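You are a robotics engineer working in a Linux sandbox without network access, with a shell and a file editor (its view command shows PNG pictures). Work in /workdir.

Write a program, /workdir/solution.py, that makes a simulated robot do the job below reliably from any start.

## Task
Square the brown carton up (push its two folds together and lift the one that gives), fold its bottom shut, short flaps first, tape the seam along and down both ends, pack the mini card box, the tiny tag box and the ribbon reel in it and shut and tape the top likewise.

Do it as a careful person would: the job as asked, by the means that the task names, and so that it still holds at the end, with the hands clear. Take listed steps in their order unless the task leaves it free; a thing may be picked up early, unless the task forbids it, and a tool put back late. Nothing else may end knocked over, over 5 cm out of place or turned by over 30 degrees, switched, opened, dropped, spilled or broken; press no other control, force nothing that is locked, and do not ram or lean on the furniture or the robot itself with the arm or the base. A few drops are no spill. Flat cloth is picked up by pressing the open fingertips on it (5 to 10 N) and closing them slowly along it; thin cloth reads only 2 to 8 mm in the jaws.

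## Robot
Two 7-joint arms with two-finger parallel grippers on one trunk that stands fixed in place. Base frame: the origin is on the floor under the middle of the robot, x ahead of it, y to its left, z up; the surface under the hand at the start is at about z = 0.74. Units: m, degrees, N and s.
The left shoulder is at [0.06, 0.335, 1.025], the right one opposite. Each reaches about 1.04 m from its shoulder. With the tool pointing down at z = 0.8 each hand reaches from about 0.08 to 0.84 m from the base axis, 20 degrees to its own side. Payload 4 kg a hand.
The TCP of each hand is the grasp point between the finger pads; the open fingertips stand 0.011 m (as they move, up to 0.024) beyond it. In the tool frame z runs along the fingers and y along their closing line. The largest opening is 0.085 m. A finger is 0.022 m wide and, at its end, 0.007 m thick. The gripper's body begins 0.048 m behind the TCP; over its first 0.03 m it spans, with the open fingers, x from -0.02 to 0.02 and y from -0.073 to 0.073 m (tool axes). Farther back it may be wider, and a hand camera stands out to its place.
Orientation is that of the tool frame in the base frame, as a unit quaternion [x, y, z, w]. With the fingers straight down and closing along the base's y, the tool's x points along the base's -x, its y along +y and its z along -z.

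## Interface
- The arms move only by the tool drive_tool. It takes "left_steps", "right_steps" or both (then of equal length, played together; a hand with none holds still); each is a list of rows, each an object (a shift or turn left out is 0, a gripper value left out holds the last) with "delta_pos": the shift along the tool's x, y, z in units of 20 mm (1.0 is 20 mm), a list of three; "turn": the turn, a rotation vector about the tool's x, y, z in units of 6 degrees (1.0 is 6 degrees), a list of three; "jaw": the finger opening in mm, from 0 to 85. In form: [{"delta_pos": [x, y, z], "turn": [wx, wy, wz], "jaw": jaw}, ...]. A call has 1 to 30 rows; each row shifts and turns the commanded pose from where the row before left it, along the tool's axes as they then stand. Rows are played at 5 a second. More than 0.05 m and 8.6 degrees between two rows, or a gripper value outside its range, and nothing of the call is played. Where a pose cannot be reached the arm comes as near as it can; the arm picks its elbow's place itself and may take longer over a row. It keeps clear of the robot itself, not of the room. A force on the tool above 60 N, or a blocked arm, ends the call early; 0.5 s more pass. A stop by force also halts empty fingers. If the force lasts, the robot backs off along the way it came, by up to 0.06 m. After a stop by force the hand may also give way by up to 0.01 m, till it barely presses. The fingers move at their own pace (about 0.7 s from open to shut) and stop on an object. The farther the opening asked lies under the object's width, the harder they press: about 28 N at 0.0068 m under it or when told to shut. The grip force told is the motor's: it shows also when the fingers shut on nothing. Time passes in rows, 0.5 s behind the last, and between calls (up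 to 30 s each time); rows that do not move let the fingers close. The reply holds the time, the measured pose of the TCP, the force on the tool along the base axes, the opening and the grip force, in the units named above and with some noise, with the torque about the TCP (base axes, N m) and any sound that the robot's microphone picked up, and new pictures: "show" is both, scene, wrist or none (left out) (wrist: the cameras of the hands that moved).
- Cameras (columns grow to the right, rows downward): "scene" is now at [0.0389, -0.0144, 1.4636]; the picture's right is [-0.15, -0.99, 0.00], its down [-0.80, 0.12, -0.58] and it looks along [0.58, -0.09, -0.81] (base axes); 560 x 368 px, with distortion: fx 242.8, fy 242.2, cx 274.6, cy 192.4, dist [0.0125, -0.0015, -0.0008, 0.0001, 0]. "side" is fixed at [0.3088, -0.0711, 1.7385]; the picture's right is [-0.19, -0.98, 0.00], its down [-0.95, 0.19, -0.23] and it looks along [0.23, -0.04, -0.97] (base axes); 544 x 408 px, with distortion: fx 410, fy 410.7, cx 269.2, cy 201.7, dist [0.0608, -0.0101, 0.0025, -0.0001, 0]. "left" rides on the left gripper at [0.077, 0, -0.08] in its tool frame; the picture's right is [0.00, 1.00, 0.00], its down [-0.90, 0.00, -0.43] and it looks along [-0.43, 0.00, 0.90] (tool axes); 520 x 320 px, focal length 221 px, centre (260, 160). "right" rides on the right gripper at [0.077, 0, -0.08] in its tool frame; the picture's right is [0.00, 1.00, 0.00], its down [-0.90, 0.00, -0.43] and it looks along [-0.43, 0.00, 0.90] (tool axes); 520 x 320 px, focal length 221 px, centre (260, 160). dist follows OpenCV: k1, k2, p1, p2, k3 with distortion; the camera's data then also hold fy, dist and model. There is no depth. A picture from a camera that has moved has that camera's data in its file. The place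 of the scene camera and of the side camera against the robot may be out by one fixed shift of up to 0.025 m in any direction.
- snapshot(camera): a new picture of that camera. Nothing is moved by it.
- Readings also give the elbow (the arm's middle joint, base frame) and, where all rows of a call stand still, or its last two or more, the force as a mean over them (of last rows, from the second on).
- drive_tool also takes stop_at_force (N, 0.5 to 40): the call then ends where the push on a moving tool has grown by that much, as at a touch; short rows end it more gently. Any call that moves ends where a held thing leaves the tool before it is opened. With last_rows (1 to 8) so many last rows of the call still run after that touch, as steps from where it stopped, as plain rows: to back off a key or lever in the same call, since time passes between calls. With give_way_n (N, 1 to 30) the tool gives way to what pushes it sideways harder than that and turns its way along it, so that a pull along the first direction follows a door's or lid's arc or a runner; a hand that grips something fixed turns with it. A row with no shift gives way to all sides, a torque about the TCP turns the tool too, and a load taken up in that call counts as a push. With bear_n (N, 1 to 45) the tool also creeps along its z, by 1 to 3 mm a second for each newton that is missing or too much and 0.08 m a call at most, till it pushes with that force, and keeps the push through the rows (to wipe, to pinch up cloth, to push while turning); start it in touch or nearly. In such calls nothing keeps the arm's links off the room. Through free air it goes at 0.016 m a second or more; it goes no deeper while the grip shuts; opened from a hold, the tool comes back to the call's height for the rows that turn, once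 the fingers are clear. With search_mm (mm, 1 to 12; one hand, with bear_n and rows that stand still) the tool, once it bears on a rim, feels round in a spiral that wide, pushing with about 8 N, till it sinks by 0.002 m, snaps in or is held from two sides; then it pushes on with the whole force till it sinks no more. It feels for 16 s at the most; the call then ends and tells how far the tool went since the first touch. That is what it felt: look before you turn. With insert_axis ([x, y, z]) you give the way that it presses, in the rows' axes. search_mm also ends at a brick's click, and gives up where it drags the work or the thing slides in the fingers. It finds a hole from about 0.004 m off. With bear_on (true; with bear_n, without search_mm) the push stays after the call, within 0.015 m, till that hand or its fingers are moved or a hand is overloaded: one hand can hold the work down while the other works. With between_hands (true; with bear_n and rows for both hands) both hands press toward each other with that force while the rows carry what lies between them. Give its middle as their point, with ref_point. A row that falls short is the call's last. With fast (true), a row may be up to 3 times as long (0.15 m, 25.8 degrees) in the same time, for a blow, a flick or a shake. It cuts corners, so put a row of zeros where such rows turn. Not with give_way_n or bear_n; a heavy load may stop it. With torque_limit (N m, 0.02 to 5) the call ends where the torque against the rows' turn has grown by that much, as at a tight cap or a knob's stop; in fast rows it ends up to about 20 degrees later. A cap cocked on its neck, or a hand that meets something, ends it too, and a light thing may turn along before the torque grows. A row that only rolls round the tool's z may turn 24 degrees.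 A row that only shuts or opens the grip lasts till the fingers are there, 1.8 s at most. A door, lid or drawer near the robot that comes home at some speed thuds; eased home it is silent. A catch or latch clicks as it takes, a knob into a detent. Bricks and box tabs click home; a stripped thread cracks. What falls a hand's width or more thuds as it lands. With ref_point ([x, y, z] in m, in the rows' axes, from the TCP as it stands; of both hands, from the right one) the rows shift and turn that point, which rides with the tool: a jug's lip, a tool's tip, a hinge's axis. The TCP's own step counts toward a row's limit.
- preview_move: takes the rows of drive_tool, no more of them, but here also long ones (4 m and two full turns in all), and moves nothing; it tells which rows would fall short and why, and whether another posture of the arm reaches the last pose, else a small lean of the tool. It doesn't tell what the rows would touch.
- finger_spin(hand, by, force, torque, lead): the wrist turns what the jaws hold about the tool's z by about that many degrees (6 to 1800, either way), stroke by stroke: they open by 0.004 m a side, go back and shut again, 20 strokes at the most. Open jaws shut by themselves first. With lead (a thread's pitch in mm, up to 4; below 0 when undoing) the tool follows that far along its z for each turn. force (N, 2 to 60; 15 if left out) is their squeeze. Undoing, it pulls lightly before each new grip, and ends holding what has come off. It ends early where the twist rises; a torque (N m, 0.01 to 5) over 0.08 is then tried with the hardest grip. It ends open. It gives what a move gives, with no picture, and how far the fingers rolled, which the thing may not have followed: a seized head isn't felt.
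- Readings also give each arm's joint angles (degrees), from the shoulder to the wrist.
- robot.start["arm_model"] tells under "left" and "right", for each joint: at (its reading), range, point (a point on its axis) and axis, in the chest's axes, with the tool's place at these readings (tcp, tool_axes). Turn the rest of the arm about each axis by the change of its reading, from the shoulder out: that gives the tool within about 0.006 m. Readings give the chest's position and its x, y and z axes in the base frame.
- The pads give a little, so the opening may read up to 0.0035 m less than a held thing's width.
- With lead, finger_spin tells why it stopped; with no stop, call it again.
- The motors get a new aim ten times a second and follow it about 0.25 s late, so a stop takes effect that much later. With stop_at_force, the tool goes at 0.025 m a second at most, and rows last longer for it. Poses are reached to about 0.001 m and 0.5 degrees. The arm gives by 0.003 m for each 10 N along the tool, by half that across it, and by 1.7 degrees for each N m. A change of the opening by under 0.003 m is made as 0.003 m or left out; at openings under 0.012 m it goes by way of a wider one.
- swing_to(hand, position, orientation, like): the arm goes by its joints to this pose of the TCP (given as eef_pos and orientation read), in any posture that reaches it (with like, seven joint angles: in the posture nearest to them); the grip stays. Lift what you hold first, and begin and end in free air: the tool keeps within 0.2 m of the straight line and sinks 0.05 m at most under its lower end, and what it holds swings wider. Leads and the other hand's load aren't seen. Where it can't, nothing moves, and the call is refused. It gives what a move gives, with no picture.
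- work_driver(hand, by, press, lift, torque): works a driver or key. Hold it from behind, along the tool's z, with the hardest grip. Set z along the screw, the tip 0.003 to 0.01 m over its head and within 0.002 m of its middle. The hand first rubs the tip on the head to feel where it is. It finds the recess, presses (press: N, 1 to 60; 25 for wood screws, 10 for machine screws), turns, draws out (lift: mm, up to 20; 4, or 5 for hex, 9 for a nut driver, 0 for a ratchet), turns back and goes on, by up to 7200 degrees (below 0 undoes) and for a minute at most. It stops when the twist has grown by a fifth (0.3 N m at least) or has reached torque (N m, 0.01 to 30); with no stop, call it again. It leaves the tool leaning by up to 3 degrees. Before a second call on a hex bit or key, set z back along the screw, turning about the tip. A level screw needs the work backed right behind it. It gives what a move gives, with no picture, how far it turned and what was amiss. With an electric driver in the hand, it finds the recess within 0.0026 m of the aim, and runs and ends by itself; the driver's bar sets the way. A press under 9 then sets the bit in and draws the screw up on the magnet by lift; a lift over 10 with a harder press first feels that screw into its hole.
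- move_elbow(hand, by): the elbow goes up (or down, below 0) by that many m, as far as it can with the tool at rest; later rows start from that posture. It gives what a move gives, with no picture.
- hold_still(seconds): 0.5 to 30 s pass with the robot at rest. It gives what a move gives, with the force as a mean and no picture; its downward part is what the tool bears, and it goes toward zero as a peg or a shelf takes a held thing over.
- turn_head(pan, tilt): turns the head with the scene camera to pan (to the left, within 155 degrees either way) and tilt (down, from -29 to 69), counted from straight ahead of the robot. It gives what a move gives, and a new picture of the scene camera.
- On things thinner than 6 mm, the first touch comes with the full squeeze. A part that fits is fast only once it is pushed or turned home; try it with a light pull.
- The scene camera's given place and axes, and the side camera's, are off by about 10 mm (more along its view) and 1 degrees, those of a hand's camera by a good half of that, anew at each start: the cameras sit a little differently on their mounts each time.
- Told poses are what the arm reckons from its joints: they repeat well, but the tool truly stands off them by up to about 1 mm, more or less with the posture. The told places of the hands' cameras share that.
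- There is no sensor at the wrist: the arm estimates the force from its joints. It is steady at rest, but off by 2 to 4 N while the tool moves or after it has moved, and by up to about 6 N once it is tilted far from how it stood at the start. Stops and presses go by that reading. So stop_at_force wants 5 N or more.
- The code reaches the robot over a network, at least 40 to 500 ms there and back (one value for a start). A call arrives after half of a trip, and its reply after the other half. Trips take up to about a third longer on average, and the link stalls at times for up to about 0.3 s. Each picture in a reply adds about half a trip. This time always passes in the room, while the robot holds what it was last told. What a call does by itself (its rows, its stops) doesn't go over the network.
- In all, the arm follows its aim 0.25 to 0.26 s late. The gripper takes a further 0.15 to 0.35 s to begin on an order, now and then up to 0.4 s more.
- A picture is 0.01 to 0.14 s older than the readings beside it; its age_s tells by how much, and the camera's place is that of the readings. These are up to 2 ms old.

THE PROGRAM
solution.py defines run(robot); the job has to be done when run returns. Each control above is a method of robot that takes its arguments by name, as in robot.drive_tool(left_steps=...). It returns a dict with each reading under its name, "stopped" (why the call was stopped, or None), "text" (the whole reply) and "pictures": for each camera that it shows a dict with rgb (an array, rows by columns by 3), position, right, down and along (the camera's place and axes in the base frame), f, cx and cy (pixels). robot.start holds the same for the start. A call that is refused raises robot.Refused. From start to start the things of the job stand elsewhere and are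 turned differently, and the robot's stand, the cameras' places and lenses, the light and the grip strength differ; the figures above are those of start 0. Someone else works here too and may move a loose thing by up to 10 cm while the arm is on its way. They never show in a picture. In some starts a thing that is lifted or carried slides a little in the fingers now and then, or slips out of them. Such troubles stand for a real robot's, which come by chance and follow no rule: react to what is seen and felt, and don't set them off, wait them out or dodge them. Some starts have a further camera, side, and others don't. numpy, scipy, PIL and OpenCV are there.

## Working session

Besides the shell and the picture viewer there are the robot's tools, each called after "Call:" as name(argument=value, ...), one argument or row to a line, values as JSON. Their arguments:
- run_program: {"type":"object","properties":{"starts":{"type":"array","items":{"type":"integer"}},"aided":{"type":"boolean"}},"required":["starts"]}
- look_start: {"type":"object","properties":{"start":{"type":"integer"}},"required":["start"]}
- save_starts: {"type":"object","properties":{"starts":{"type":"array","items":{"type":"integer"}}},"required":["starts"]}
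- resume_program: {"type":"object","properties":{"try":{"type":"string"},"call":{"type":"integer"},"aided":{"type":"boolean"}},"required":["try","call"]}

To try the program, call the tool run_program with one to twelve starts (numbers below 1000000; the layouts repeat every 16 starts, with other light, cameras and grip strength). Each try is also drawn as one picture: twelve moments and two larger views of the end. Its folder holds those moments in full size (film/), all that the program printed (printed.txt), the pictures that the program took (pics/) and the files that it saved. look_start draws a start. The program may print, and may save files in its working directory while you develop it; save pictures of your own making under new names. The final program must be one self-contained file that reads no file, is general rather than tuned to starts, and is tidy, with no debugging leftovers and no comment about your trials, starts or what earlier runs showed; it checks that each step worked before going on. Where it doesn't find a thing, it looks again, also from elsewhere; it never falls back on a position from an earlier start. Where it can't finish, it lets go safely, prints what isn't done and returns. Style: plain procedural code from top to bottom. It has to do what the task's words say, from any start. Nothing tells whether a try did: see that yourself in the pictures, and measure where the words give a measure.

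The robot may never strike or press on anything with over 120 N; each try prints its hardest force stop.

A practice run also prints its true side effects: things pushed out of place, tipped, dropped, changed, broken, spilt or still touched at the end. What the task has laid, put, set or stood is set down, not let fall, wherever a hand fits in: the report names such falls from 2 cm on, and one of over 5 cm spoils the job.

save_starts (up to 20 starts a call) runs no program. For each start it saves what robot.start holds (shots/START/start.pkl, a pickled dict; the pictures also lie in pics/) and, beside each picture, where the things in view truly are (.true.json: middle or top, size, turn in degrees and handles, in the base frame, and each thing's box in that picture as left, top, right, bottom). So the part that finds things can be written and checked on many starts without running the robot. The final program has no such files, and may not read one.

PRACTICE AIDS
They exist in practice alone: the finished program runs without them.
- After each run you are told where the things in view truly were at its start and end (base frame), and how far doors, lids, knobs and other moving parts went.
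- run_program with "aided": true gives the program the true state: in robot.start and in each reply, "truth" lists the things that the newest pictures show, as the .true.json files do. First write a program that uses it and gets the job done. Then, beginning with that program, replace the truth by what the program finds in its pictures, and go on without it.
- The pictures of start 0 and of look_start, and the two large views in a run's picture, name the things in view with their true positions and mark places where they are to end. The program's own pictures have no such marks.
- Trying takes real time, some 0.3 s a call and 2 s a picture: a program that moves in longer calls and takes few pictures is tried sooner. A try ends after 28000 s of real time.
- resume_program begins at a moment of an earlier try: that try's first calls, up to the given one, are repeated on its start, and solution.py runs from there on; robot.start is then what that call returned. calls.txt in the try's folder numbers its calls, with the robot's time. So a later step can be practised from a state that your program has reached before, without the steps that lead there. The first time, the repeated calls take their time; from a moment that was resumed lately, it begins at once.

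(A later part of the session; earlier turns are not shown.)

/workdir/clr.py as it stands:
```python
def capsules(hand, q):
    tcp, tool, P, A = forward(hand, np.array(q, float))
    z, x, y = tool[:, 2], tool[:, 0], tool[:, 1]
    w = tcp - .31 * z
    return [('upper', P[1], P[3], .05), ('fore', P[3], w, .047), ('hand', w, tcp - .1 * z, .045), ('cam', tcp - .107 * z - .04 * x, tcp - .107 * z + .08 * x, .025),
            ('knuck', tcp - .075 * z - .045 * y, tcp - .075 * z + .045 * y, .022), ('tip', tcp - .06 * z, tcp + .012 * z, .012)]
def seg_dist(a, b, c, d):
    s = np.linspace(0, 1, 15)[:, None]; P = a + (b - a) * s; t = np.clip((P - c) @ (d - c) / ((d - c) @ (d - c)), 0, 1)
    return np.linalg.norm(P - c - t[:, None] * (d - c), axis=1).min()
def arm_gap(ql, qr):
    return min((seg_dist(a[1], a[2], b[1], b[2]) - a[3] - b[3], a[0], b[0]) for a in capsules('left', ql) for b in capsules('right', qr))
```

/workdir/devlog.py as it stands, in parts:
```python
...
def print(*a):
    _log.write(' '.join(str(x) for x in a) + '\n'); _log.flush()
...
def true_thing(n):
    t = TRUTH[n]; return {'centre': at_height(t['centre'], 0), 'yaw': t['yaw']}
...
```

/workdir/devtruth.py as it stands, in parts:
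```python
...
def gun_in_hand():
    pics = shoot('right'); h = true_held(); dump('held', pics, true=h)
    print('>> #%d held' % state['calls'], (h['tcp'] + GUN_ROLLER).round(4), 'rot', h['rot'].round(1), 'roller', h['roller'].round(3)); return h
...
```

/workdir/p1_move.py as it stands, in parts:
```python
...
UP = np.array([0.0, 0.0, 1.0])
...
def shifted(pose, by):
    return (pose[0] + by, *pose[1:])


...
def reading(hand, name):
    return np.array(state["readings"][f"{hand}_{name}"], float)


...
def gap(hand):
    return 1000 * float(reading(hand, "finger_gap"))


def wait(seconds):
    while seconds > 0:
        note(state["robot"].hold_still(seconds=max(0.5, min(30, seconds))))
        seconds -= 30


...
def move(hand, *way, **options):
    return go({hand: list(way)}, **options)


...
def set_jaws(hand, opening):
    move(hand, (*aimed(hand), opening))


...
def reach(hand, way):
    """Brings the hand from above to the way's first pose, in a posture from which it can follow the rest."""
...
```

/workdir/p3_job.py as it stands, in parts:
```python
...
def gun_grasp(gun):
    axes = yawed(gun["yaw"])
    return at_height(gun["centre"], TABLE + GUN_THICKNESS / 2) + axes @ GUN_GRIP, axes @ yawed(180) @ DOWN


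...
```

```bash
cd /workdir && sed -n 290,561p p3_job.py; cat p2_stub.py
```

```text
    rim, along, across = box_frame(box)

    def pose(hand, angle, inside=0.0, lift=0.0):
        outward = across if hand == "right" else -across
        normal = outward * cos(angle) + UP * sin(angle)
        point = rim + outward * WIDTH / 2 + 0.05 * (UP * cos(angle) - outward * sin(angle)) + lift * UP
        return touching(point - normal * inside, -normal, hand_axes(across if hand == "right" else -along, outward, 15))

    for hand in HANDS:
        reach(hand, [pose(hand, 0, -0.02, 0.08), pose(hand, 0, 0.02), pose(hand, -50)])
    move_both(pose, [(0, 0.022, 0.04), (0, 0.022)], step=0.02)
    move_both(pose, [(0,), (-17,), (-34,), (-50,)], step=0.008)
    wait(2)
    move_both(pose, [(-20,), (0, 0.005, 0.01), (0, 0, 0.07), (0, -0.10, 0.12)], step=0.015)
    return {**box, "flaps": (0, 0, -25, -25)}


# ---------------------------------------------------------------- taping

def gun_axes(travel, tilt):
    """The gun upright on the line of travel: nose down at tilt 0, and ahead of the handle above 0."""
    along = heading(travel)
    nose, roll_side = along * sin(tilt) - UP * cos(tilt), -along * cos(tilt) - UP * sin(tilt)
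    return np.column_stack([nose, roll_side, np.cross(nose, roll_side)])


def gun_grasp(gun):
    axes = yawed(gun["yaw"])
    return at_height(gun["centre"], TABLE + GUN_THICKNESS / 2) + axes @ GUN_GRIP, axes @ yawed(180) @ DOWN


def gun_rest(slant=33):
    """Where the gun hangs between table and carton, with the fingers slanting down to it."""
    return vec(0.42, -0.44, 1.12), gun_axes(185, 0) @ pitched(-slant) @ yawed(180) @ DOWN


def holds_gun():
    return 17 < gap("right") < 30


def take_gun():
    """Takes the gun by its handle; its weight swings it round in the fingers till the handle lies at the palm."""
    gun = find_gun()
    grasp = gun_grasp(gun)
    state.setdefault("gun home", grasp)
    reach("right", [(*shifted(grasp, 0.07 * UP), 50), grasp, shifted(grasp, 0.27 * UP), gun_rest(80), gun_rest()])
    if move("right", grasp, step=0.008, feel=10):
        raise Trouble("the fingers met something over the gun's handle")
    set_jaws("right", 0)
    wait(0.5)
    if not holds_gun():
        set_jaws("right", 50)
        raise Trouble("the fingers missed the gun's handle")
    move("right", shifted(grasp, 0.14 * UP), step=0.008)
    gun_in_hand()
    move("right", shifted(grasp, 0.27 * UP), gun_rest(80), gun_rest(), step=0.03, turn=6)
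    if not holds_gun():
        raise Trouble("the gun slipped out of the fingers")


def put_gun_back():
    grasp = state["gun home"]
    move("right", gun_rest(), gun_rest(80), shifted(grasp, 0.27 * UP), step=0.03, turn=6)
    move("right", shifted(grasp, 0.15 * UP), step=0.03)
    move("right", shifted(grasp, 0.002 * UP), step=0.008)
    set_jaws("right", 50)
    move("right", shifted(grasp, 0.12 * UP))


def lay_tape(box):
    """Rolls the tape up the far end, along the seam and down the near end, and cuts it there.

    x runs along the seam from its middle toward the robot, z up from the rim; both tell the roller's axle.
    """
    def gun_pose(x, z, tilt):
        rim, along, _ = box_frame(box)
        axes = gun_axes(box["yaw"], tilt)
        return rim + x * along + (z + 0.0025) * UP + axes @ held["tcp"], axes @ held["tool"]

    def press(x, z, tilt, inward, depth, force, stiffness):
        """Presses the roller from free air on a face, and returns the depth that gives the force."""
        rim, along, _ = box_frame(box)
        settle("right")
        unloaded = wrench("right")
        for attempt in range(3):
            move("right", gun_pose(x + depth * inward[0], z + depth * inward[1], tilt), step=0.004)
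            felt = push_at("right", rim + x * along + z * UP, -inward[0] * along - inward[1] * UP, unloaded)
            print('>> press', inward, depth, felt)
            if abs(felt - force) < 0.15 * force or attempt == 2:
                return depth
            depth += np.clip(0.7 * (force - felt) / stiffness, -0.003, 0.004)

    def hold(z):
        rim, along, _ = box_frame(box)
        back = heading(box["yaw"] - 35)
        return touching(rim + 0.07 * along + (CARD + z) * UP, UP, hand_axes(-back, back, 24), 56)

    def pin(z, aside):
        rim, along, across = box_frame(box)
        return touching(rim - 0.062 * along - aside * across + (CARD + z) * UP, UP, hand_axes(-along, -across, 45))

    wall = LENGTH / 2 + CARD
    off_wall = wall + ROLLER_RADIUS
    beside = shifted(hold(0.06), -0.15 * heading(box["yaw"] + 90))
    reach("left", [hold(0.09), hold(0), beside, pin(0.05, 0.1), pin(0, 0)])
    move("left", hold(0.05), step=0.008)
    move("left", hold(-0.011), step=0.008)
    box = find_box({**box, "flaps": (90, 90, 90, 90)}, stay=True)
    held = gun_in_hand()

    move("right", gun_pose(-0.11, 0.06, -18), gun_pose(-0.124, 0.02, -12), gun_pose(-0.122, -0.058, 2), step=0.025)
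    far = press(-off_wall, -0.058, 2, (1, 0), 0.018, 5.8, 300) - off_wall
    move("right", gun_pose(far, -0.005, -6), gun_pose(far, 0.015, -9), gun_pose(0.006 - wall, 0.016, -10),
         step=0.004, turn=3)
    top = ROLLER_RADIUS - press(0.006 - wall, ROLLER_RADIUS, -10, (0, -1), 0.004, 10, 2700)
    move("right", gun_pose(0, top, 0), step=0.008)

    move("left", hold(0.03), beside, pin(0.05, 0.1), pin(0.015, 0.053), step=0.03, turn=6)
    move("left", pin(-0.012, 0.053), step=0.006)
    look_at_far_end(box)
    move("right", gun_pose(0, top, 0), gun_pose(wall - 0.002, top, 0), step=0.008)
    move("left", pin(0.01, 0.053), pin(0.01, 0), pin(-0.014, 0), step=0.008)

    move("right", gun_pose(wall + 0.004, 0.012, 0), gun_pose(wall + 0.012, 0.014, -20), gun_pose(wall + 0.016, 0.012, -57),
         step=0.008, turn=5)
    held = gun_in_hand()
    move("right", gun_pose(off_wall + 0.007, -0.004, -57), step=0.006)
    near = off_wall - press(off_wall, -0.004, -57, (-1, 0), 0.011, 6.5, 580)
    move("right", gun_pose(near, -0.06, -57), step=0.004)
    for tilt in (-48, -40, -33):
        blade = gun_axes(box["yaw"], tilt) @ (GUN_ROLLER - GUN_BLADE) @ heading(box["yaw"])
        move("right", gun_pose(near + 0.002 + max(0, blade - ROLLER_RADIUS), -0.06, tilt), step=0.006, turn=3)
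        if "snap" in state["readings"]["text"]:
            break
    move("right", gun_pose(0.145, -0.06, max(tilt, -40)), step=0.006)
    move("right", gun_pose(0.15, 0.05, -25), gun_rest(), step=0.025, turn=6)
    move("left", pin(0.03, 0), pin(0.10, 0.10))
    return box


# ---------------------------------------------------------------- packing

def grasp_for(name, item):
    """The best grasp of a thing across its width, or None where the arm can't take it as it lies."""
    _, width, height = ITEMS[name]

    def grasp(azimuth):
        axes = hand_axes(heading(azimuth), -heading(azimuth), GRASP_LEAN)
        return at_height(item["centre"], TABLE + grasp_height(name)) - 0.004 * heading(azimuth), axes, 1000 * width + 24

    def worth(azimuth):
        pose = grasp(azimuth)
        room = clearance(pose[0], azimuth + 90, pose[2] / 2000 + 0.008, 0.012, loose_things(but=name))
        comfort = best_posture("left", [shifted(pose, 0.06 * UP), pose])[0]
        return min(comfort, 24) - 100 * (comfort < 2) - 2000 * lack(room, 0.005)

    turns = range(0, 360, 45) if name == "ribbon reel" else (0, 180)
    best, azimuth = max((worth(item["yaw"] + turn), item["yaw"] + turn) for turn in turns)
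    return grasp(azimuth) if best > -50 else None


def grasp_height(name):
    return max(ITEMS[name][2] - 0.002, 0.027)


def draw_nearer(name, item):
    """Hooks the fingertips behind a thing that lies too far off and draws it over the table."""
    inward = unit(at_height(vec(0.2, 0.25, 0) - item["centre"], 0))
    behind = np.hypot(*ITEMS[name][:2]) / 2 + 0.02

    def pose(drawn, lift):
        tip = at_height(item["centre"], TABLE + 0.008 + lift) + (drawn - behind) * inward
        return touching(tip, UP, hand_axes(-inward, inward, 30), 22)

    reach("left", [pose(0, 0.06), pose(0, 0), pose(0.13, 0)])
    move("left", pose(0, 0), step=0.008, feel=10)
    move("left", pose(0.13, 0), pose(0.12, 0.01), pose(0.11, 0.07), step=0.008)
    return {**item, "centre": item["centre"] + 0.10 * inward}


def pick_up(name):
    """Takes a thing from the table; it is looked at once more from just above, in case it has been moved."""
    item = find_item(name)
    for _ in range(5):
        grasp = grasp_for(name, item)
        if grasp is None:
            draw_nearer(name, item)
            item = find_item(name)
            continue
        reach("left", [shifted(grasp, 0.05 * UP), grasp])
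        planned, item = item, find_item(name, stay=True)
        if (np.linalg.norm(item["centre"] - planned["centre"]) < 0.005
                and (name == "ribbon reel" or abs(wrapped(item["yaw"] - planned["yaw"], 180)) < 5)):
            break
    else:
        raise Trouble(f"the {name} can't be taken where it lies")
    if move("left", shifted(grasp, item["centre"] - planned["centre"]), step=0.008, feel=10):
        move("left", shifted(grasp, 0.06 * UP))
        raise Trouble(f"the fingers met something over the {name}")
    set_jaws("left", 1000 * ITEMS[name][1] - 5)
    wait(0.5)
    move("left", shifted(aimed("left"), 0.05 * UP), step=0.015)
    check_held(name)


def check_held(name):
    if abs(gap("left") - 1000 * ITEMS[name][1] + 1.5) > 3:
        raise Trouble(f"the {name} isn't in the fingers")


def pack(name, box, end):
    """Picks a thing up and sets it down in the carton: at its near end (1), its far end (-1) or the middle (0)."""
    width = ITEMS[name][1]

    def inside(z, x=1.0):
        rim, along, across = box_frame(box)
        tilt = 25 * abs(end)
        axes = about(across, -end * 25) @ hand_axes(across, -across, GRASP_LEAN)
        floor = TABLE + 2 * CARD + grasp_height(name) * cos(tilt) + width / 2 * sin(tilt)
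        return at_height(rim + end * x * (0.0705 - width / 2) * along + 0.005 * across, floor + z), axes

    pick_up(name)
    reach("left", [inside(0.22, 0.7), inside(0)])
    check_held(name)
    box = find_box(box, stay=True)
    move("left", inside(0.15, 0.7))
    move("left", inside(0.06, 0.7), inside(0.03), inside(0.002), step=0.008, feel=8)
    low = aimed("left")
    if low[0][2] > inside(0.036)[0][2]:
        move("left", inside(0.2, 0.7), step=0.02)
        raise Trouble(f"the {name} met something on its way into the carton")
    set_jaws("left", 1000 * width + (14 if end else 8))
    wait(0.5)
    move("left", shifted(low, -0.035 * low[1][:, 2]), step=0.008)
    move("left", inside(0.08, 0.6), inside(0.2, 0.6), step=0.02)
    return box


# ---------------------------------------------------------------- the job

def shut_and_tape(box):
    if out_of_place(box):
        box = find_box(put_in_place(box))
    box = find_box(fold_short_flaps(box))
    box = find_box(fold_long_flaps(box))
    take_gun()
    box = lay_tape(find_box(box))
    put_gun_back()
    look_at_tape(box)
    return find_box(box)


def run(robot):
    state.update(robot=robot, readings=dict(robot.start))
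    load_arms(robot.start)
    state["aim"] = {hand: measured(hand) for hand in HANDS}
    flat = survey()
    middle, yaw = squaring_place(flat)
    if np.linalg.norm(middle - flat["centre"]) > 0.005 or abs(wrapped(yaw - flat["yaw"])) > 3:
        slide_flat(flat, middle, yaw)
        flat = find_box({**flat, "centre": middle, "yaw": yaw})
    box = find_box(square_up(flat))
    box = find_box(stand_up(box))
    box = find_box(turn_lengthwise(box))
    box = shut_and_tape(box)
    box = find_box(turn_over(box))
    box = find_box(spread_long_flaps(box))
    for name, end in zip(ITEMS, (-1, 1, 0)):
        box = find_box(pack(name, box, end))
    shut_and_tape(box)
    for hand in HANDS:
        park(hand)


def rim_height(box):
    return TABLE + HEIGHT + (FLAP + 0.0005 if box["stand"] == "inverted" else 0.0025)


def table_room(point):
    l = state['leaflet']; x, y, _ = (point - l['centre']) @ yawed(l['yaw'])
    d = np.array([abs(x) - .21, -.0965 - y])
    return np.linalg.norm(np.maximum(d, 0)) + min(d.max(), 0)


def gun_discs(gun):
    spots = ((-0.14, -0.017, 0.016), (-0.10, -0.017, 0.02), (-0.06, -0.017, 0.02), (0.037, 0.0075, 0.058), (0.10, -0.03, 0.025), (0.14, -0.05, 0.016))
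    return [(*(gun["centre"] + yawed(gun["yaw"]) @ vec(x, y, 0))[:2], radius) for x, y, radius in spots]


def item_discs(name, item):
    length, width, _ = ITEMS[name]
    radius = width / 2 * (1 if name == "ribbon reel" else 1.2)
    return [(*(item["centre"] + side * (length - width) / 2 * heading(item["yaw"]))[:2], radius) for side in (-1, 1)]


def box_viewpoint(box):
    height = {"lying": 0.07 * sin(box["angle"]), "inverted": 0.125, "upright": 0.08}[box["stand"]]
    axes = hand_axes(heading(-75), heading(105), 36)
    return at_height(box["centre"], TABLE + height) - 0.27 * axes[:, 2], axes, 85
```

```bash
cd /workdir && cat devlog.py devtruth.py devarm.py devstage.py; cat mk.sh lg.sh
```

```text
# ================= dev: logging
import sys, pickle, time, traceback
np.set_printoptions(precision=4, suppress=True, linewidth=200)
_log = open('log.txt', 'w'); TRUTH = {}; DUMP = []
def print(*a):
    _log.write(' '.join(str(x) for x in a) + '\n'); _log.flush()
def _where():
    f = sys._getframe(2); names = []
    while f:
        if f.f_code.co_name in globals() and f.f_code.co_name not in ('go', 'move', 'move_both', 'run', '_run', 'shut_and_tape', 'note', 'attempt'): names.append('%s:%d' % (f.f_code.co_name, f.f_lineno))
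        f = f.f_back
    return '.'.join(n.split(':')[0] for n in names[:0:-1]) + '.' + (names[0] if names else '')
_note = note
def note(reply):
    for t in reply.get('truth') or []: TRUTH[t['name']] = t
    state['calls'] = state.get('calls', 0) + 1
    return _note(reply)
_go = go
def go(ways, **kw):
    try: return _go(ways, **kw)
    finally:
        r = state['readings']
        for h, w in ways.items():
            p, R = measured(h)
            print(' #%d t%.0f' % (state['calls'], r['time']), _where(), h[0], p.round(3), 'e', ((p - w[-1][0]) * 1000).round().astype(int), '%.1f' % angle_between(R, w[-1][1]), 'F', reading(h, 'force').round().astype(int), 'T', reading(h, 'ft_torque').round(1), 'g%.1f' % gap(h), 'q', reading(h, 'joint angles').round().astype(int))
        if r['stopped']: print('>> STOPPED', r['stopped'])
        for l in r['text'].split('\n'):
            if 'short' in l or 'sound' in l or 'heard' in l: print('>> TEXT', l[:300])
_swing = swing
def swing(hand, pose, posture):
    _swing(hand, pose, posture); print(' #%d swing' % state['calls'], _where(), hand, posture.round(), reading(hand, 'joint angles').round())
def dump(tag, pics, **extra):
    DUMP.append({'tag': tag, 'call': state['calls'], 'pics': {c: {**{k: v for k, v in p.items() if k != 'rgb'}, 'png': cv2.imencode('.png', np.asarray(p['rgb']))[1].tobytes()} for c, p in pics.items()},
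        'truth': dict(TRUTH), 'hands': {h: (*measured(h), gap(h)) for h in HANDS}, **extra})
    if len(DUMP) % 8 == 0: pickle.dump(DUMP, open('dump.pkl', 'wb'))
def true_box(box):
    c = dict(TRUTH['brown carton']); i = TRUTH['brown carton inside']
    if box.get('stand', 'lying') == 'lying' and abs(i['top'][2] - .811) < .002:
        c.update(yaw=i['yaw'], centre=vec(*i['top']) + .04 * heading(i['yaw'] + 90) - .069 * UP)
    X = heading(c['yaw']); Y = np.cross(UP, X)
    d = vec(*TRUTH['brown carton inside']['top']) - c['centre']
    roll = wrapped(np.degrees(np.arctan2(d @ UP, d @ Y) - np.arctan2(0.069, -0.04)))
    for t in state['readings'].get('truth') or []:
        if t['name'][13:] in ('left wall', 'right wall'): state['th'] = t['now']
        if t['name'][13:] == 'back wall': state['th'] = 180 - t['now']
    th = state.get('th', 2)
    centre = c['centre'] + yawed(c['yaw']) @ about((1, 0, 0), roll) @ vec(0.0675 * cos(th), 0, 0.00175 + 0.0675 * sin(th))
    stand = 'lying' if abs(roll) < 45 else 'inverted' if -135 < roll < 0 else 'upright' if 0 < roll < 135 else 'back'
    yaw = c['yaw'] if stand == 'lying' else box['yaw'] + wrapped(c['yaw'] - box['yaw'], 180)
    return {**box, 'stand': stand, 'centre': at_height(centre, 0), 'yaw': yaw, 'angle': 180 - th if stand == 'upright' else th, 'z': centre[2], 'roll': roll}
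def true_flaps():
    return ' '.join('%s=%.0f' % (''.join(w[0] for w in n.split()[2:4]), t['now']) for n, t in sorted(TRUTH.items()) if 'flap' in n and abs(t['now']) > 1.5)
def true_thing(n):
    t = TRUTH[n]; return {'centre': at_height(t['centre'], 0), 'yaw': t['yaw']}
def true_held():
    from scipy.optimize import least_squares
    g = TRUTH['red tape gun']; p, R = measured('right')
    c = vec(*g['centre']); hd = vec(*g['handles'][0]); R0 = R @ (yawed(180) @ DOWN).T
    def res(x):
        G = R0 @ Rotation.from_rotvec(x).as_matrix()
        return np.r_[(G @ vec(-0.0928, -0.017, 0) - (hd - c)) / 0.0005, (np.degrees(np.arccos(G[2, 2])) - g['tilt']) / 0.4, x[0] / 0.03, x[2] / 0.03,
            wrapped(np.degrees(np.arctan2(G[1, 0], G[0, 0])) - g['yaw']) / 0.4 * np.hypot(G[0, 0], G[1, 0])]
    s = least_squares(res, np.zeros(3)); G = R0 @ Rotation.from_rotvec(s.x).as_matrix()
    return {'droop': np.degrees(s.x[1]), 'tcp': G.T @ (p - c) - GUN_ROLLER, 'tool': G.T @ R, 'rot': np.degrees(s.x), 'roller': c + G @ GUN_ROLLER}
def things_line():
    return ' | '.join('%s %s y%.0f t%.0f' % (n.split()[1], TRUTH[n]['centre'], TRUTH[n]['yaw'], TRUTH[n].get('tilt', 0)) for n in (*ITEMS, 'red tape gun') if n in TRUTH)
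_run = run
def run(robot):
    for t in robot.start.get('truth') or []: TRUTH[t['name']] = t
    t0 = time.time()
    try: _run(robot)
    except Exception: print('>> ERROR', traceback.format_exc())
    print('>> END real %.0f s' % (time.time() - t0), things_line(), true_flaps()); pickle.dump(DUMP, open('dump.pkl', 'wb'))
def dev_discs():
    state['discs'] = {n: item_discs(n, true_thing(n)) for n in ITEMS if n in TRUTH}
    if 'red tape gun' in TRUTH: state['discs']['gun'] = gun_discs(true_thing('red tape gun'))


# ================= dev: truth instead of vision
def shoot(*cams):
    return {c: note(state['robot'].snapshot(camera=c))['pictures'][c] for c in cams}
def survey():
    for h in HANDS: park(h)
    note(state['robot'].turn_head(pan=-12, tilt=54))
    dump('survey', shoot('scene'))
    flat = true_box({'yaw': -90}); print('>> flat', flat, things_line())
    for h in HANDS:
        for a in (-120, 0, 120):
            reach(h, [viewpoint(h, at_height(flat['centre'], TABLE), .29, a)]); dump('calib', shoot(h))
        park(h)
    state['leaflet'] = true_thing('carton leaflet') if 'carton leaflet' in TRUTH else {'centre': vec(.88, -.15, 0), 'yaw': -90}
    return find_box(flat)
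def find_box(box, stay=False):
    if not stay:
        if not holds_gun(): park('right')
        reach('left', [box_viewpoint(box)])
    pics = shoot('scene', 'left'); t = true_box(box); dump('box', pics, expect=box, true=t, stay=stay, where=_where())
    dev_discs()
    print('>> #%d t%.0f box' % (state['calls'], state['readings']['time']), t['stand'], t['centre'][:2].round(3), 'z%.3f y%.0f a%.1f' % (t['z'], t['yaw'], t['angle']), 'd', ((t['centre'] - box['centre'])[:2] * 1000).round(), '%.0f' % (t['yaw'] - box['yaw']), true_flaps())
    if t['stand'] != box['stand']: raise Trouble('stand')
    return t
def find_gun():
    g = true_thing('red tape gun'); reach('right', [viewpoint('right', at_height(g['centre'], TABLE + .03), .2)]); dump('gun', shoot('right'))
    print('>> gun', TRUTH['red tape gun']['centre'], TRUTH['red tape gun']['yaw']); return true_thing('red tape gun')
def find_item(n, stay=False):
    i = true_thing(n)
    if not stay: reach('left', [viewpoint('left', at_height(i['centre'], TABLE + .03), .15)])
    dump('item', shoot('left'), name=n)
    print('>> item', things_line()); return true_thing(n)
def gun_in_hand():
    pics = shoot('right'); h = true_held(); dump('held', pics, true=h)
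    print('>> #%d held' % state['calls'], (h['tcp'] + GUN_ROLLER).round(4), 'rot', h['rot'].round(1), 'roller', h['roller'].round(3)); return h
def look_at_tape(box): pass
HELD = False
def look_at_far_end(box): dump('far', shoot('left'), true=true_box(box))

ARM0 = {'arm_model': {'left': {'at': [2.69, 26.9, -25.93, 77.91, 11.68, 77.81, 151.36], 'range': [[-175.0, 175.0], [-126.0, 126.0], [-175.0, 175.0], [2.0, 145.0], [-175.0, 175.0], [-117.0, 117.0], [-175.0, 175.0]], 'point': [[0.06, 0.33, -0.1284], [0.0603, 0.3354, 0.0], [0.1556, 0.3373, 0.1876], [0.248, 0.3272, 0.3765], [0.424, 0.224, 0.3338], [0.5148, 0.1742, 0.3114], [0.5148, 0.174, 0.144]], 'axis': [[0.0, 0.0, -1.0], [0.0469, 0.9989, 0.0], [0.4519, -0.0212, 0.8918], [0.4317, 0.88, -0.1978], [0.858, -0.4684, -0.211], [0.4792, 0.8777, 0.0001], [0.0002, 0.0, -1.0]], 'slides': [False, False, False, False, False, False, False], 'tcp': [0.5148, 0.174, 0.0019], 'tool_axes': [[-1.0, -0.0001, -0.0002], [-0.0001, 1.0, 0.0], [0.0002, 0.0, -1.0]]}, 'right': {'at': [-26.63, 42.41, -61.88, 78.33, 37.09, 80.62, 145.52], 'range': [[-175.0, 175.0], [-126.0, 126.0], [-175.0, 175.0], [2.0, 145.0], [-175.0, 175.0], [-117.0, 117.0], [-175.0, 175.0]], 'point': [[0.06, -0.33, -0.1284], [0.0576, -0.3348, 0.0], [0.1816, -0.4041, 0.1553], [0.306, -0.4632, 0.3145], [0.4733, -0.3423, 0.2845], [0.5594, -0.283, 0.2673], [0.5595, -0.2829, 0.0999]], 'axis': [[0.0, 0.0, 1.0], [0.4483, 0.8939, 0.0], [-0.6029, 0.3023, -0.7383], [-0.3707, 0.7133, 0.5948], [-0.8138, -0.5581, 0.162], [-0.5656, 0.8247, -0.0004], [-0.001, -0.0002, 1.0]], 'slides': [False, False, False, False, False, False, False], 'tcp': [0.5596, -0.2828, -0.0422], 'tool_axes': [[-1.0, 0.0006, -0.001], [0.0006, 1.0, 0.0002], [0.001, 0.0002, -1.0]]}}, 'chest position': [0.0001, -0.0001,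 1.0247]}

def _run(robot):
    state.update(robot=robot, readings=dict(robot.start), calls=CALL0)
    load_arms(robot.start if 'arm_model' in robot.start else ARM0)
    state["aim"] = {hand: measured(hand) for hand in HANDS}
    shoot('scene', 'right', 'left')
    state['leaflet'] = true_thing('carton leaflet') if 'carton leaflet' in TRUTH else {'centre': vec(.88, -.15, 0), 'yaw': -90}
    dev_discs()
    stage()
#!/bin/bash
# usage: mk.sh file...  -> concatenates into solution.py
cat "$@" > /workdir/solution.py
#!/bin/bash
# lg.sh N regex [run]: tail of a run's log, shortened
d=${3:+/workdir/runs/$3/}; d=${d:-$(ls -d /workdir/runs/*/ | tail -1)}
grep -E "${2:->>|Trouble|Error}" ${d}log.txt | tail -${1:-20} | sed -E 's/stage\.//; s/\.reach:[0-9]*/>/; s/ q \[.*//; s/  +/ /g; s/\[ /[/g; s/>> TEXT //' | cut -c1-170
```

```bash
cd /workdir && awk '/^def fold_short_flaps/,/^def spread_long_flaps/' runs/036_start0/solution.py; for s in 101 103 106; do ./lg.sh 40 '>> #.* box|held' 040_start$s | cut -c1-130| head -7; done; cat k10.py
```

```text
def fold_short_flaps(box, deepest, seconds):
    """Bends both short flaps past flat and holds them there till they keep the fold."""
    rim, along, across = box_frame(box)

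    def pose(hand, angle, off=0.0, lift=0.0):
        outward, axes = -along, hand_axes(-along)
        if hand == "left":
            aside = about(along, np.interp(angle, (50, 130), (14, 0)))
            outward, axes = along, aside @ hand_axes(-along, along, np.interp(angle, (110, 150), (24, 19)))
        return on_flap(rim + outward * LENGTH / 2 + (lift - 0.0045) * UP, outward, angle, 0.05, axes, off)

    first = min(box["flaps"][:2])
    for hand in ("right", "left"):
        reach(hand, [pose(hand, first, 0.02, 0.06), pose(hand, first), pose(hand, deepest)])
    move_both(pose, [(first, 0.02)], step=0.02)
    move_both(pose, [(angle,) for angle in np.linspace(first, deepest, 11)], step=0.008)
    wait(seconds)
    move_both(pose, [(angle,) for angle in np.linspace(deepest, 80, 5)] + [(60, 0, 0.07)], step=0.012)
    return {**box, "flaps": (88, 88, *box["flaps"][2:])}


def fold_long_flaps(box):
    """Folds both long flaps flat and holds them, so that they spring back only part of the way."""
    rim, _, across = box_frame(box)

    def pose(hand, angle, off=0.0, lift=0.0):
        outward = across if hand == "right" else -across
        hinge = rim + outward * WIDTH / 2 + lift * UP
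        return on_flap(hinge, outward, angle, 0.045, hand_axes(outward, outward, 25), off)

    first = min(box["flaps"][2:])
    for hand in HANDS:
        reach(hand, [pose(hand, first, 0.03, 0.06), pose(hand, first), pose(hand, 90)])
    move_both(pose, [(first, 0.02)], step=0.02)
    move_both(pose, [(angle,) for angle in np.linspace(first, 90, 8)] + [(90, -0.004)], step=0.007)
    wait(30)
    move_both(pose, [(75,), (60,), (45,), (30, 0.03, 0.03), (0, 0.08, 0.08)], step=0.015)
    return {**box, "flaps": (*box["flaps"][:2], 52, 52)}


def spread_long_flaps(box):
>> #30 t75 box lying [0.552 -0.266] z0.746 y-96 a2.0 d [0. 0.] 0 
>> #44 t124 box lying [0.514 -0.224] z0.746 y-92 a2.0 d [2. -3.] 0 
>> #80 t289 box lying [0.513 -0.288] z0.811 y-92 a89.7 d [2. 3.] 0 
>> #97 t343 box inverted [0.496 -0.203] z0.854 y97 a81.4 d [-1. 1.] 2 
>> #110 t367 box inverted [0.499 -0.207] z0.854 y204 a78.7 d [2. -3.] 0 
>> #123 t428 box inverted [0.514 -0.197] z0.854 y198 a87.3 d [14. 9.] -6 lb=79 rb=35
>> #136 t491 box inverted [0.556 -0.244] z0.854 y199 a88.5 d [42. -47.] 1 lb=79 rb=42
>> #32 t83 box lying [0.417 -0.178] z0.746 y-85 a2.0 d [0. 0.] 0 
>> #65 t240 box lying [0.423 -0.236] z0.811 y-85 a88.6 d [0. 9.] 0 
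>> #80 t291 box inverted [0.452 -0.123] z0.854 y96 a85.0 d [-2. 1.] 1 ft=2
>> #92 t318 box inverted [0.462 -0.119] z0.854 y216 a77.7 d [7. 5.] 0 
>> #105 t382 box inverted [0.474 -0.107] z0.854 y209 a87.2 d [13. 12.] -7 lb=82 rb=35
>> #118 t446 box inverted [0.523 -0.143] z0.854 y219 a87.1 d [49. -36.] 10 lb=87 rb=43 rt=2
>> #127 held [-0.0523 -0.0178 -0.0014] rot [0.3 -0.4 0.1] roller [0.528 -0.572 0.909]
>> #32 t78 box lying [0.332 -0.207] z0.746 y-105 a2.0 d [0. 0.] 0 
>> #43 t110 box lying [0.389 -0.204] z0.746 y-93 a2.0 d [-3. 2.] -1 
>> #78 t266 box lying [0.387 -0.267] z0.811 y-93 a90.5 d [1. 5.] 0 
>> #95 t315 box inverted [0.456 -0.19 ] z0.854 y95 a89.1 d [-1. 1.] 0 
>> #105 t335 box inverted [0.466 -0.187] z0.854 y212 a80.8 d [9. 4.] 0 
>> #118 t395 box inverted [0.465 -0.179] z0.854 y208 a87.4 d [-1. 8.] -4 lb=72 rb=73
>> #134 t466 box inverted [0.493 -0.231] z0.854 y207 a87.3 d [28. -51.] -1 ft=2 lb=72 rb=74
import sys, pickle, numpy as np
from multiprocessing import Pool
exec(open('p1_move.py').read()); exec(open('p2_stub.py').read()); exec(open('p3_job.py').read()); exec(open('clr.py').read())
load_arms(pickle.load(open('shots/0/start.pkl','rb')))
def tape_way(span,skew,bearing,tau,stand,pf,pn,tab=.055):
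    centre=at_height(shoulder('right'),0)+span*heading(bearing); yaw=180+bearing-skew
    box={'centre':centre,'yaw':yaw,'stand':stand}; rim,along,_=box_frame(box)
    tcp=vec(-.055-.021*sin(tau),-.017,-.023+.021*cos(tau))-GUN_ROLLER; tool=pitched(-tau)@yawed(180)@DOWN
    H=[]
    def P(x,z,t):
        a=gun_axes(yaw,t); r=rim+x*along+(z+.0025)*UP; H.append(r+a@(vec(-.1535,-.017,-.012)-GUN_ROLLER)); return r+a@tcp,a@tool
    way=[P(-.08,.06,-15),P(-.122,.02,-12),P(-.122,-tab,pf),P(-.098,-tab,pf),P(-.098,-.005,pf-8),P(-.098,.016,-10),P(-.09,.008,-10),P(.01,.008,0),P(.097,.008,0),P(.11,.014,-20),P(.118,.012,pn),P(.118,-.004,pn),P(.118,-tab,pn),P(.104,-tab,-33),P(.13,-tab,-40),P(.13,.05,-25)]
    S=shoulder('right'); hd=min(np.linalg.norm(h-vec(S[0],S[1],min(h[2],S[2]))) for h in H)
    return way,hd
def ev(a):
    span,skew,tau,pf,pn=a; out=[]
    for stand in ('inverted','upright'):
        way,hd=tape_way(span,skew,20,tau,stand,pf,pn); best=(-1,0)
        for el in (-45,-75,-15):
            q=inverse('right',way[0],vec(-20,45,el,90,-60,80,-50),0)
            ELBOW['right']=el; q=inverse('right',way[0],vec(-20,45,el,90,-60,80,-50),24)
            if q is not None: best=max(best,(follow('right',q,way)[0],el))
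        out.append((best,hd))
    return min(o[0][0] for o in out),min(o[1] for o in out),out[0][0][1]
if __name__=='__main__':
  with Pool(2) as pool:
    for tau,pf,pn in [(float(x) for x in a.split(',')) for a in sys.argv[1:]]:
        skews=(-16,-13,-10,-7,-4,-1,2); print('tau',tau,'pf',pf,'pn',pn,' skews',skews)
        for span in (.40,.42,.44,.46,.48,.50):
            print(' %.2f'%span,' '.join('%3d/%3d(%d)'%(m,hd*1000,e) if m>=0 else '     -      ' for m,hd,e in pool.map(ev,[(span,s,tau,pf,pn) for s in skews])))
```

```bash
cd /workdir && cat > st.py <<'E'
CALL0 = 0
def stage():
    gun = true_thing('red tape gun')
    grasp = gun_grasp(gun)
    reach("right", [(*shifted(grasp, 0.07 * UP), 50), grasp, shifted(grasp, 0.27 * UP)])
    move("right", grasp, step=0.008, feel=10)
    def tell(tag): print('>>', tag, 'gap %.1f force %.1f' % (gap('right'), reading('right', 'gripper_force'))); gun_in_hand()
    for jaw in (21.5, 20):
        set_jaws("right", jaw); wait(.5); tell('jaw %s' % jaw)
        move("right", shifted(grasp, 0.14 * UP), step=0.008); wait(1); tell('up')
        move("right", shifted(grasp, 0.002 * UP), step=0.008); set_jaws('right', 50); move('right', grasp)
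    set_jaws("right", 0); wait(.5); tell('shut')
E
./mk.sh p1_move.py p2_stub.py p3_job.py devlog.py devtruth.py devarm.py devstage.py st.py
```

```text
(no output)
```

Call:
run_program(
  starts=[103,106],
  aided=true,
)

```text
start 103: the program ran to its end; ended at 57 s after 28 calls; force stops 0; side effects: tape gun is still touched; picture: runs/042_start103/film.png
truly, at the start (base frame, m): brown carton middle [0.41, -0.111, 0.742], turned -85.0 degrees; mini card box middle [0.454, 0.067, 0.756], turned 16.0 degrees; brown carton inside top [0.371, -0.114, 0.811], turned -85.0 degrees; tiny tag box middle [0.328, 0.102, 0.754], turned 166.0 degrees; ribbon reel middle [0.526, 0.162, 0.753], turned -142.0 degrees; brown carton back top flap middle [0.503, -0.237, 0.75], turned to 0.0 degrees (shut 90.0, open 0.0); brown carton back wall middle [0.423, -0.245, 0.75], turned to 178.0 degrees (shut 90.0, open 0.0); red tape gun middle [0.411, -0.478, 0.769], turned -19.0 degrees; brown carton back bottom flap middle [0.344, -0.252, 0.75], turned to 0.0 degrees (shut 90.0, open 0.0); brown carton front top flap middle [0.49, -0.103, 0.742], turned to 0.0 degrees (shut 90.0, open 0.0); carton leaflet middle [0.699, -0.041, 0.873], turned -94.0 degrees; brown carton left top flap middle [0.484, -0.076, 0.748], turned to 0.0 degrees (shut 90.0, open 0.0); brown carton left wall middle [0.408, -0.083, 0.748], turned to 2.0 degrees (shut 90.0, open 0.0); brown carton front bottom flap middle [0.331, -0.118, 0.742], turned to 0.0 degrees (shut 90.0, open 0.0); brown carton left bottom flap middle [0.332, -0.09, 0.748], turned to 0.0 degrees (shut 90.0, open 0.0)
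truly, at the end (base frame, m): brown carton middle [0.41, -0.111, 0.742], turned -85.0 degrees; mini card box middle [0.454, 0.067, 0.756], turned 16.0 degrees; brown carton inside top [0.371, -0.114, 0.811], turned -85.0 degrees; tiny tag box middle [0.328, 0.102, 0.754], turned 166.0 degrees; ribbon reel middle [0.526, 0.162, 0.753], turned -142.0 degrees; red tape gun middle [0.414, -0.479, 0.769], turned -19.0 degrees; brown carton right bottom flap middle [0.35, -0.28, 0.744], turned to -0.0 degrees (shut 90.0, open 0.0); brown carton right wall middle [0.426, -0.273, 0.744], turned to 2.0 degrees (shut 90.0, open 0.0); brown carton back bottom flap middle [0.344, -0.252, 0.75], turned to 0.0 degrees (shut 90.0, open 0.0); brown carton back wall middle [0.423, -0.245, 0.75], turned to 178.0 degrees (shut 90.0, open 0.0); brown carton back top flap middle [0.503, -0.237, 0.75], turned to 0.0 degrees (shut 90.0, open 0.0); carton leaflet middle [0.699, -0.041, 0.873], turned -94.0 degrees; t-shirt basket middle [0.602, -0.72, 0.772], turned 0.0 degrees; yellow t-shirt middle [0.614, -0.717, 0.777], its own corners (two of the hem, then the upper outer ends) [[0.628, -0.765, 0.745], [0.568, -0.748, 0.746], [0.527, -0.719, 0.745], [0.627, -0.682, 0.746]], the middle of its top edge [0.568, -0.735, 0.791], 18% lying open; brown carton front bottom flap middle [0.331, -0.118, 0.742], turned to 0.0 degrees (shut 90.0, open 0.0); brown carton left top flap middle [0.484, -0.076, 0.748], turned to 0.0 degrees (shut 90.0, open 0.0)
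truly, parts that move: brown carton back top flap turns from 90 (shut) to 0 (open) degrees: 0 at the start, 0 to 0 on the way, 0 at the end; brown carton back wall turns from 90 (shut) to 0 (open) degrees: 178 at the start, 178 to 178 on the way, 178 at the end; brown carton back bottom flap turns from 90 (shut) to 0 (open) degrees: 0 at the start, 0 to 0 on the way, 0 at the end; brown carton front top flap turns from 90 (shut) to 0 (open) degrees: 0 at the start, 0 to 0 on the way, 0 at the end; brown carton left top flap turns from 90 (shut) to 0 (open) degrees: 0 at the start, 0 to 0 on the way, 0 at the end; brown carton left wall turns from 90 (shut) to 0 (open) degrees: 2 at the start, 2 to 2 on the way, 2 at the end; brown carton front bottom flap turns from 90 (shut) to 0 (open) degrees: 0 at the start, 0 to 0 on the way, 0 at the end; brown carton left bottom flap turns from 90 (shut) to 0 (open) degrees: 0 at the start, 0 to 0 on the way, 0 at the end

start 106: the program ran to its end; ended at 52 s after 28 calls; force stops 0; side effects: tape gun is still touched; picture: runs/042_start106/film.png
truly, at the start (base frame, m): brown carton middle [0.35, -0.141, 0.742], turned -105.0 degrees; mini card box middle [0.457, 0.054, 0.756], turned 99.0 degrees; brown carton inside top [0.311, -0.131, 0.811], turned -105.0 degrees; tiny tag box middle [0.327, 0.035, 0.754], turned 113.0 degrees; ribbon reel middle [0.627, 0.103, 0.753], turned 5.0 degrees; red tape gun middle [0.402, -0.506, 0.769], turned 13.0 degrees; brown carton back top flap middle [0.393, -0.291, 0.75], turned to 0.0 degrees (shut 90.0, open 0.0); carton leaflet middle [0.702, -0.2, 0.873], turned -85.0 degrees; brown carton back wall middle [0.316, -0.271, 0.75], turned to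 178.0 degrees (shut 90.0, open 0.0); brown carton front top flap middle [0.427, -0.161, 0.742], turned to 0.0 degrees (shut 90.0, open 0.0); brown carton left top flap middle [0.43, -0.133, 0.748], turned to 0.0 degrees (shut 90.0, open 0.0); brown carton back bottom flap middle [0.238, -0.251, 0.75], turned to 0.0 degrees (shut 90.0, open 0.0); brown carton left wall middle [0.357, -0.114, 0.748], turned to 2.0 degrees (shut 90.0, open 0.0); brown carton left bottom flap middle [0.283, -0.095, 0.748], turned to 0.0 degrees (shut 90.0, open 0.0); brown carton front bottom flap middle [0.272, -0.121, 0.742], turned to 0.0 degrees (shut 90.0, open 0.0)
truly, at the end (base frame, m): brown carton middle [0.35, -0.141, 0.742], turned -105.0 degrees; mini card box middle [0.457, 0.054, 0.756], turned 99.0 degrees; brown carton inside top [0.311, -0.131, 0.811], turned -105.0 degrees; tiny tag box middle [0.327, 0.035, 0.754], turned 113.0 degrees; ribbon reel middle [0.627, 0.103, 0.753], turned 5.0 degrees; red tape gun middle [0.405, -0.504, 0.769], turned 13.0 degrees; brown carton back top flap middle [0.393, -0.291, 0.75], turned to 0.0 degrees (shut 90.0, open 0.0); brown carton back wall middle [0.316, -0.271, 0.75], turned to 178.0 degrees (shut 90.0, open 0.0); brown carton back bottom flap middle [0.238, -0.251, 0.75], turned to 0.0 degrees (shut 90.0, open 0.0); t-shirt basket middle [0.602, -0.77, 0.772], turned 0.0 degrees; yellow t-shirt middle [0.614, -0.767, 0.777], its own corners (two of the hem, then the upper outer ends) [[0.628, -0.816, 0.745], [0.568, -0.798, 0.746], [0.527, -0.769, 0.745], [0.627, -0.732, 0.746]], the middle of its top edge [0.568, -0.785, 0.791], 18% lying open; brown carton front top flap middle [0.427, -0.161, 0.742], turned to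 0.0 degrees (shut 90.0, open 0.0); brown carton left top flap middle [0.43, -0.133, 0.748], turned to 0.0 degrees (shut 90.0, open 0.0); brown carton left wall middle [0.357, -0.114, 0.748], turned to 2.0 degrees (shut 90.0, open 0.0); brown carton front bottom flap middle [0.272, -0.121, 0.742], turned to 0.0 degrees (shut 90.0, open 0.0); brown carton left bottom flap middle [0.283, -0.095, 0.748], turned to 0.0 degrees (shut 90.0, open 0.0)
truly, parts that move: brown carton back top flap turns from 90 (shut) to 0 (open) degrees: 0 at the start, 0 to 0 on the way, 0 at the end; brown carton back wall turns from 90 (shut) to 0 (open) degrees: 178 at the start, 178 to 178 on the way, 178 at the end; brown carton front top flap turns from 90 (shut) to 0 (open) degrees: 0 at the start, 0 to 0 on the way, 0 at the end; brown carton left top flap turns from 90 (shut) to 0 (open) degrees: 0 at the start, 0 to 0 on the way, 0 at the end; brown carton back bottom flap turns from 90 (shut) to 0 (open) degrees: 0 at the start, 0 to 0 on the way, 0 at the end; brown carton left wall turns from 90 (shut) to 0 (open) degrees: 2 at the start, 2 to 2 on the way, 2 at the end; brown carton left bottom flap turns from 90 (shut) to 0 (open) degrees: 0 at the start, 0 to 0 on the way, 0 at the end; brown carton front bottom flap turns from 90 (shut) to 0 (open) degrees: 0 at the start, 0 to 0 on the way, 0 at the end
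solution.py:1032: RuntimeWarning: invalid value encountered in arccos
  return np.r_[(G @ vec(-0.0928, -0.017, 0) - (hd - c)) / 0.0005, (np.degrees(np.arccos(G[2, 2])) - g['tilt']) / 0.4, x[0] / 0.03, x[2] / 0.03,
```

```bash
cd /workdir && ./lg.sh 20 '>>' 042_start103 | cut -c1-110; ./lg.sh 20 '>>' 042_start106 | cut -c1-110
```

```text
>> jaw 21.5 gap 21.6 force 2.2
>> #10 held [-0.0529 -0.0172 -0.0018] rot [0.1 -0.1 -0.2] roller [0.528 -0.572 0.769]
>> up gap 22.4 force 4.3
>> #13 held [-0.0669 -0.0176 0.015 ] rot [-0.2 39. -0.7] roller [0.487 -0.56 0.765]
>> jaw 20 gap 21.6 force 7.5
>> #19 held [-0.0592 -0.017 -0.0022] rot [0. 0. 0.1] roller [0.535 -0.574 0.769]
>> up gap 22.1 force 13.0
>> #22 held [-0.0669 -0.0175 -0.0026] rot [-0.1 41.1 0.9] roller [0.496 -0.557 0.772]
>> shut gap 21.6 force 41.8
>> #28 held [-0.0561 -0.017 -0.0027] rot [0. -0.2 -0.3] roller [0.531 -0.573 0.769]
>> END real 83 s card [0.454, 0.067, 0.756] y16 t0 | tag [0.328, 0.102, 0.754] y166 t0 | reel [0.526, 0.162, 0
>> jaw 21.5 gap 22.0 force 2.0
>> #10 held [-0.0531 -0.0182 -0.0019] rot [-0.1 -0.2 -0.2] roller [0.551 -0.522 0.769]
>> up gap 22.3 force 3.6
>> #13 held [-0.0672 -0.0177 0.0113] rot [0.2 39.7 -0.1] roller [0.51 -0.532 0.764]
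>> jaw 20 gap 22.0 force 7.1
>> #19 held [-0.0599 -0.0179 -0.0017] rot [-0. -0. 0.] roller [0.558 -0.52 0.769]
>> up gap 22.0 force 8.2
>> #22 held [-0.0673 -0.0177 -0.0017] rot [0.2 41.8 0.4] roller [0.513 -0.529 0.768]
>> shut gap 21.7 force 37.9
>> #28 held [-0.0564 -0.0178 -0.0022] rot [0.1 -0.1 0. ] roller [0.554 -0.521 0.769]
>> END real 78 s card [0.457, 0.054, 0.756] y99 t0 | tag [0.327, 0.035, 0.754] y113 t0 | reel [0.627, 0.103, 0
```

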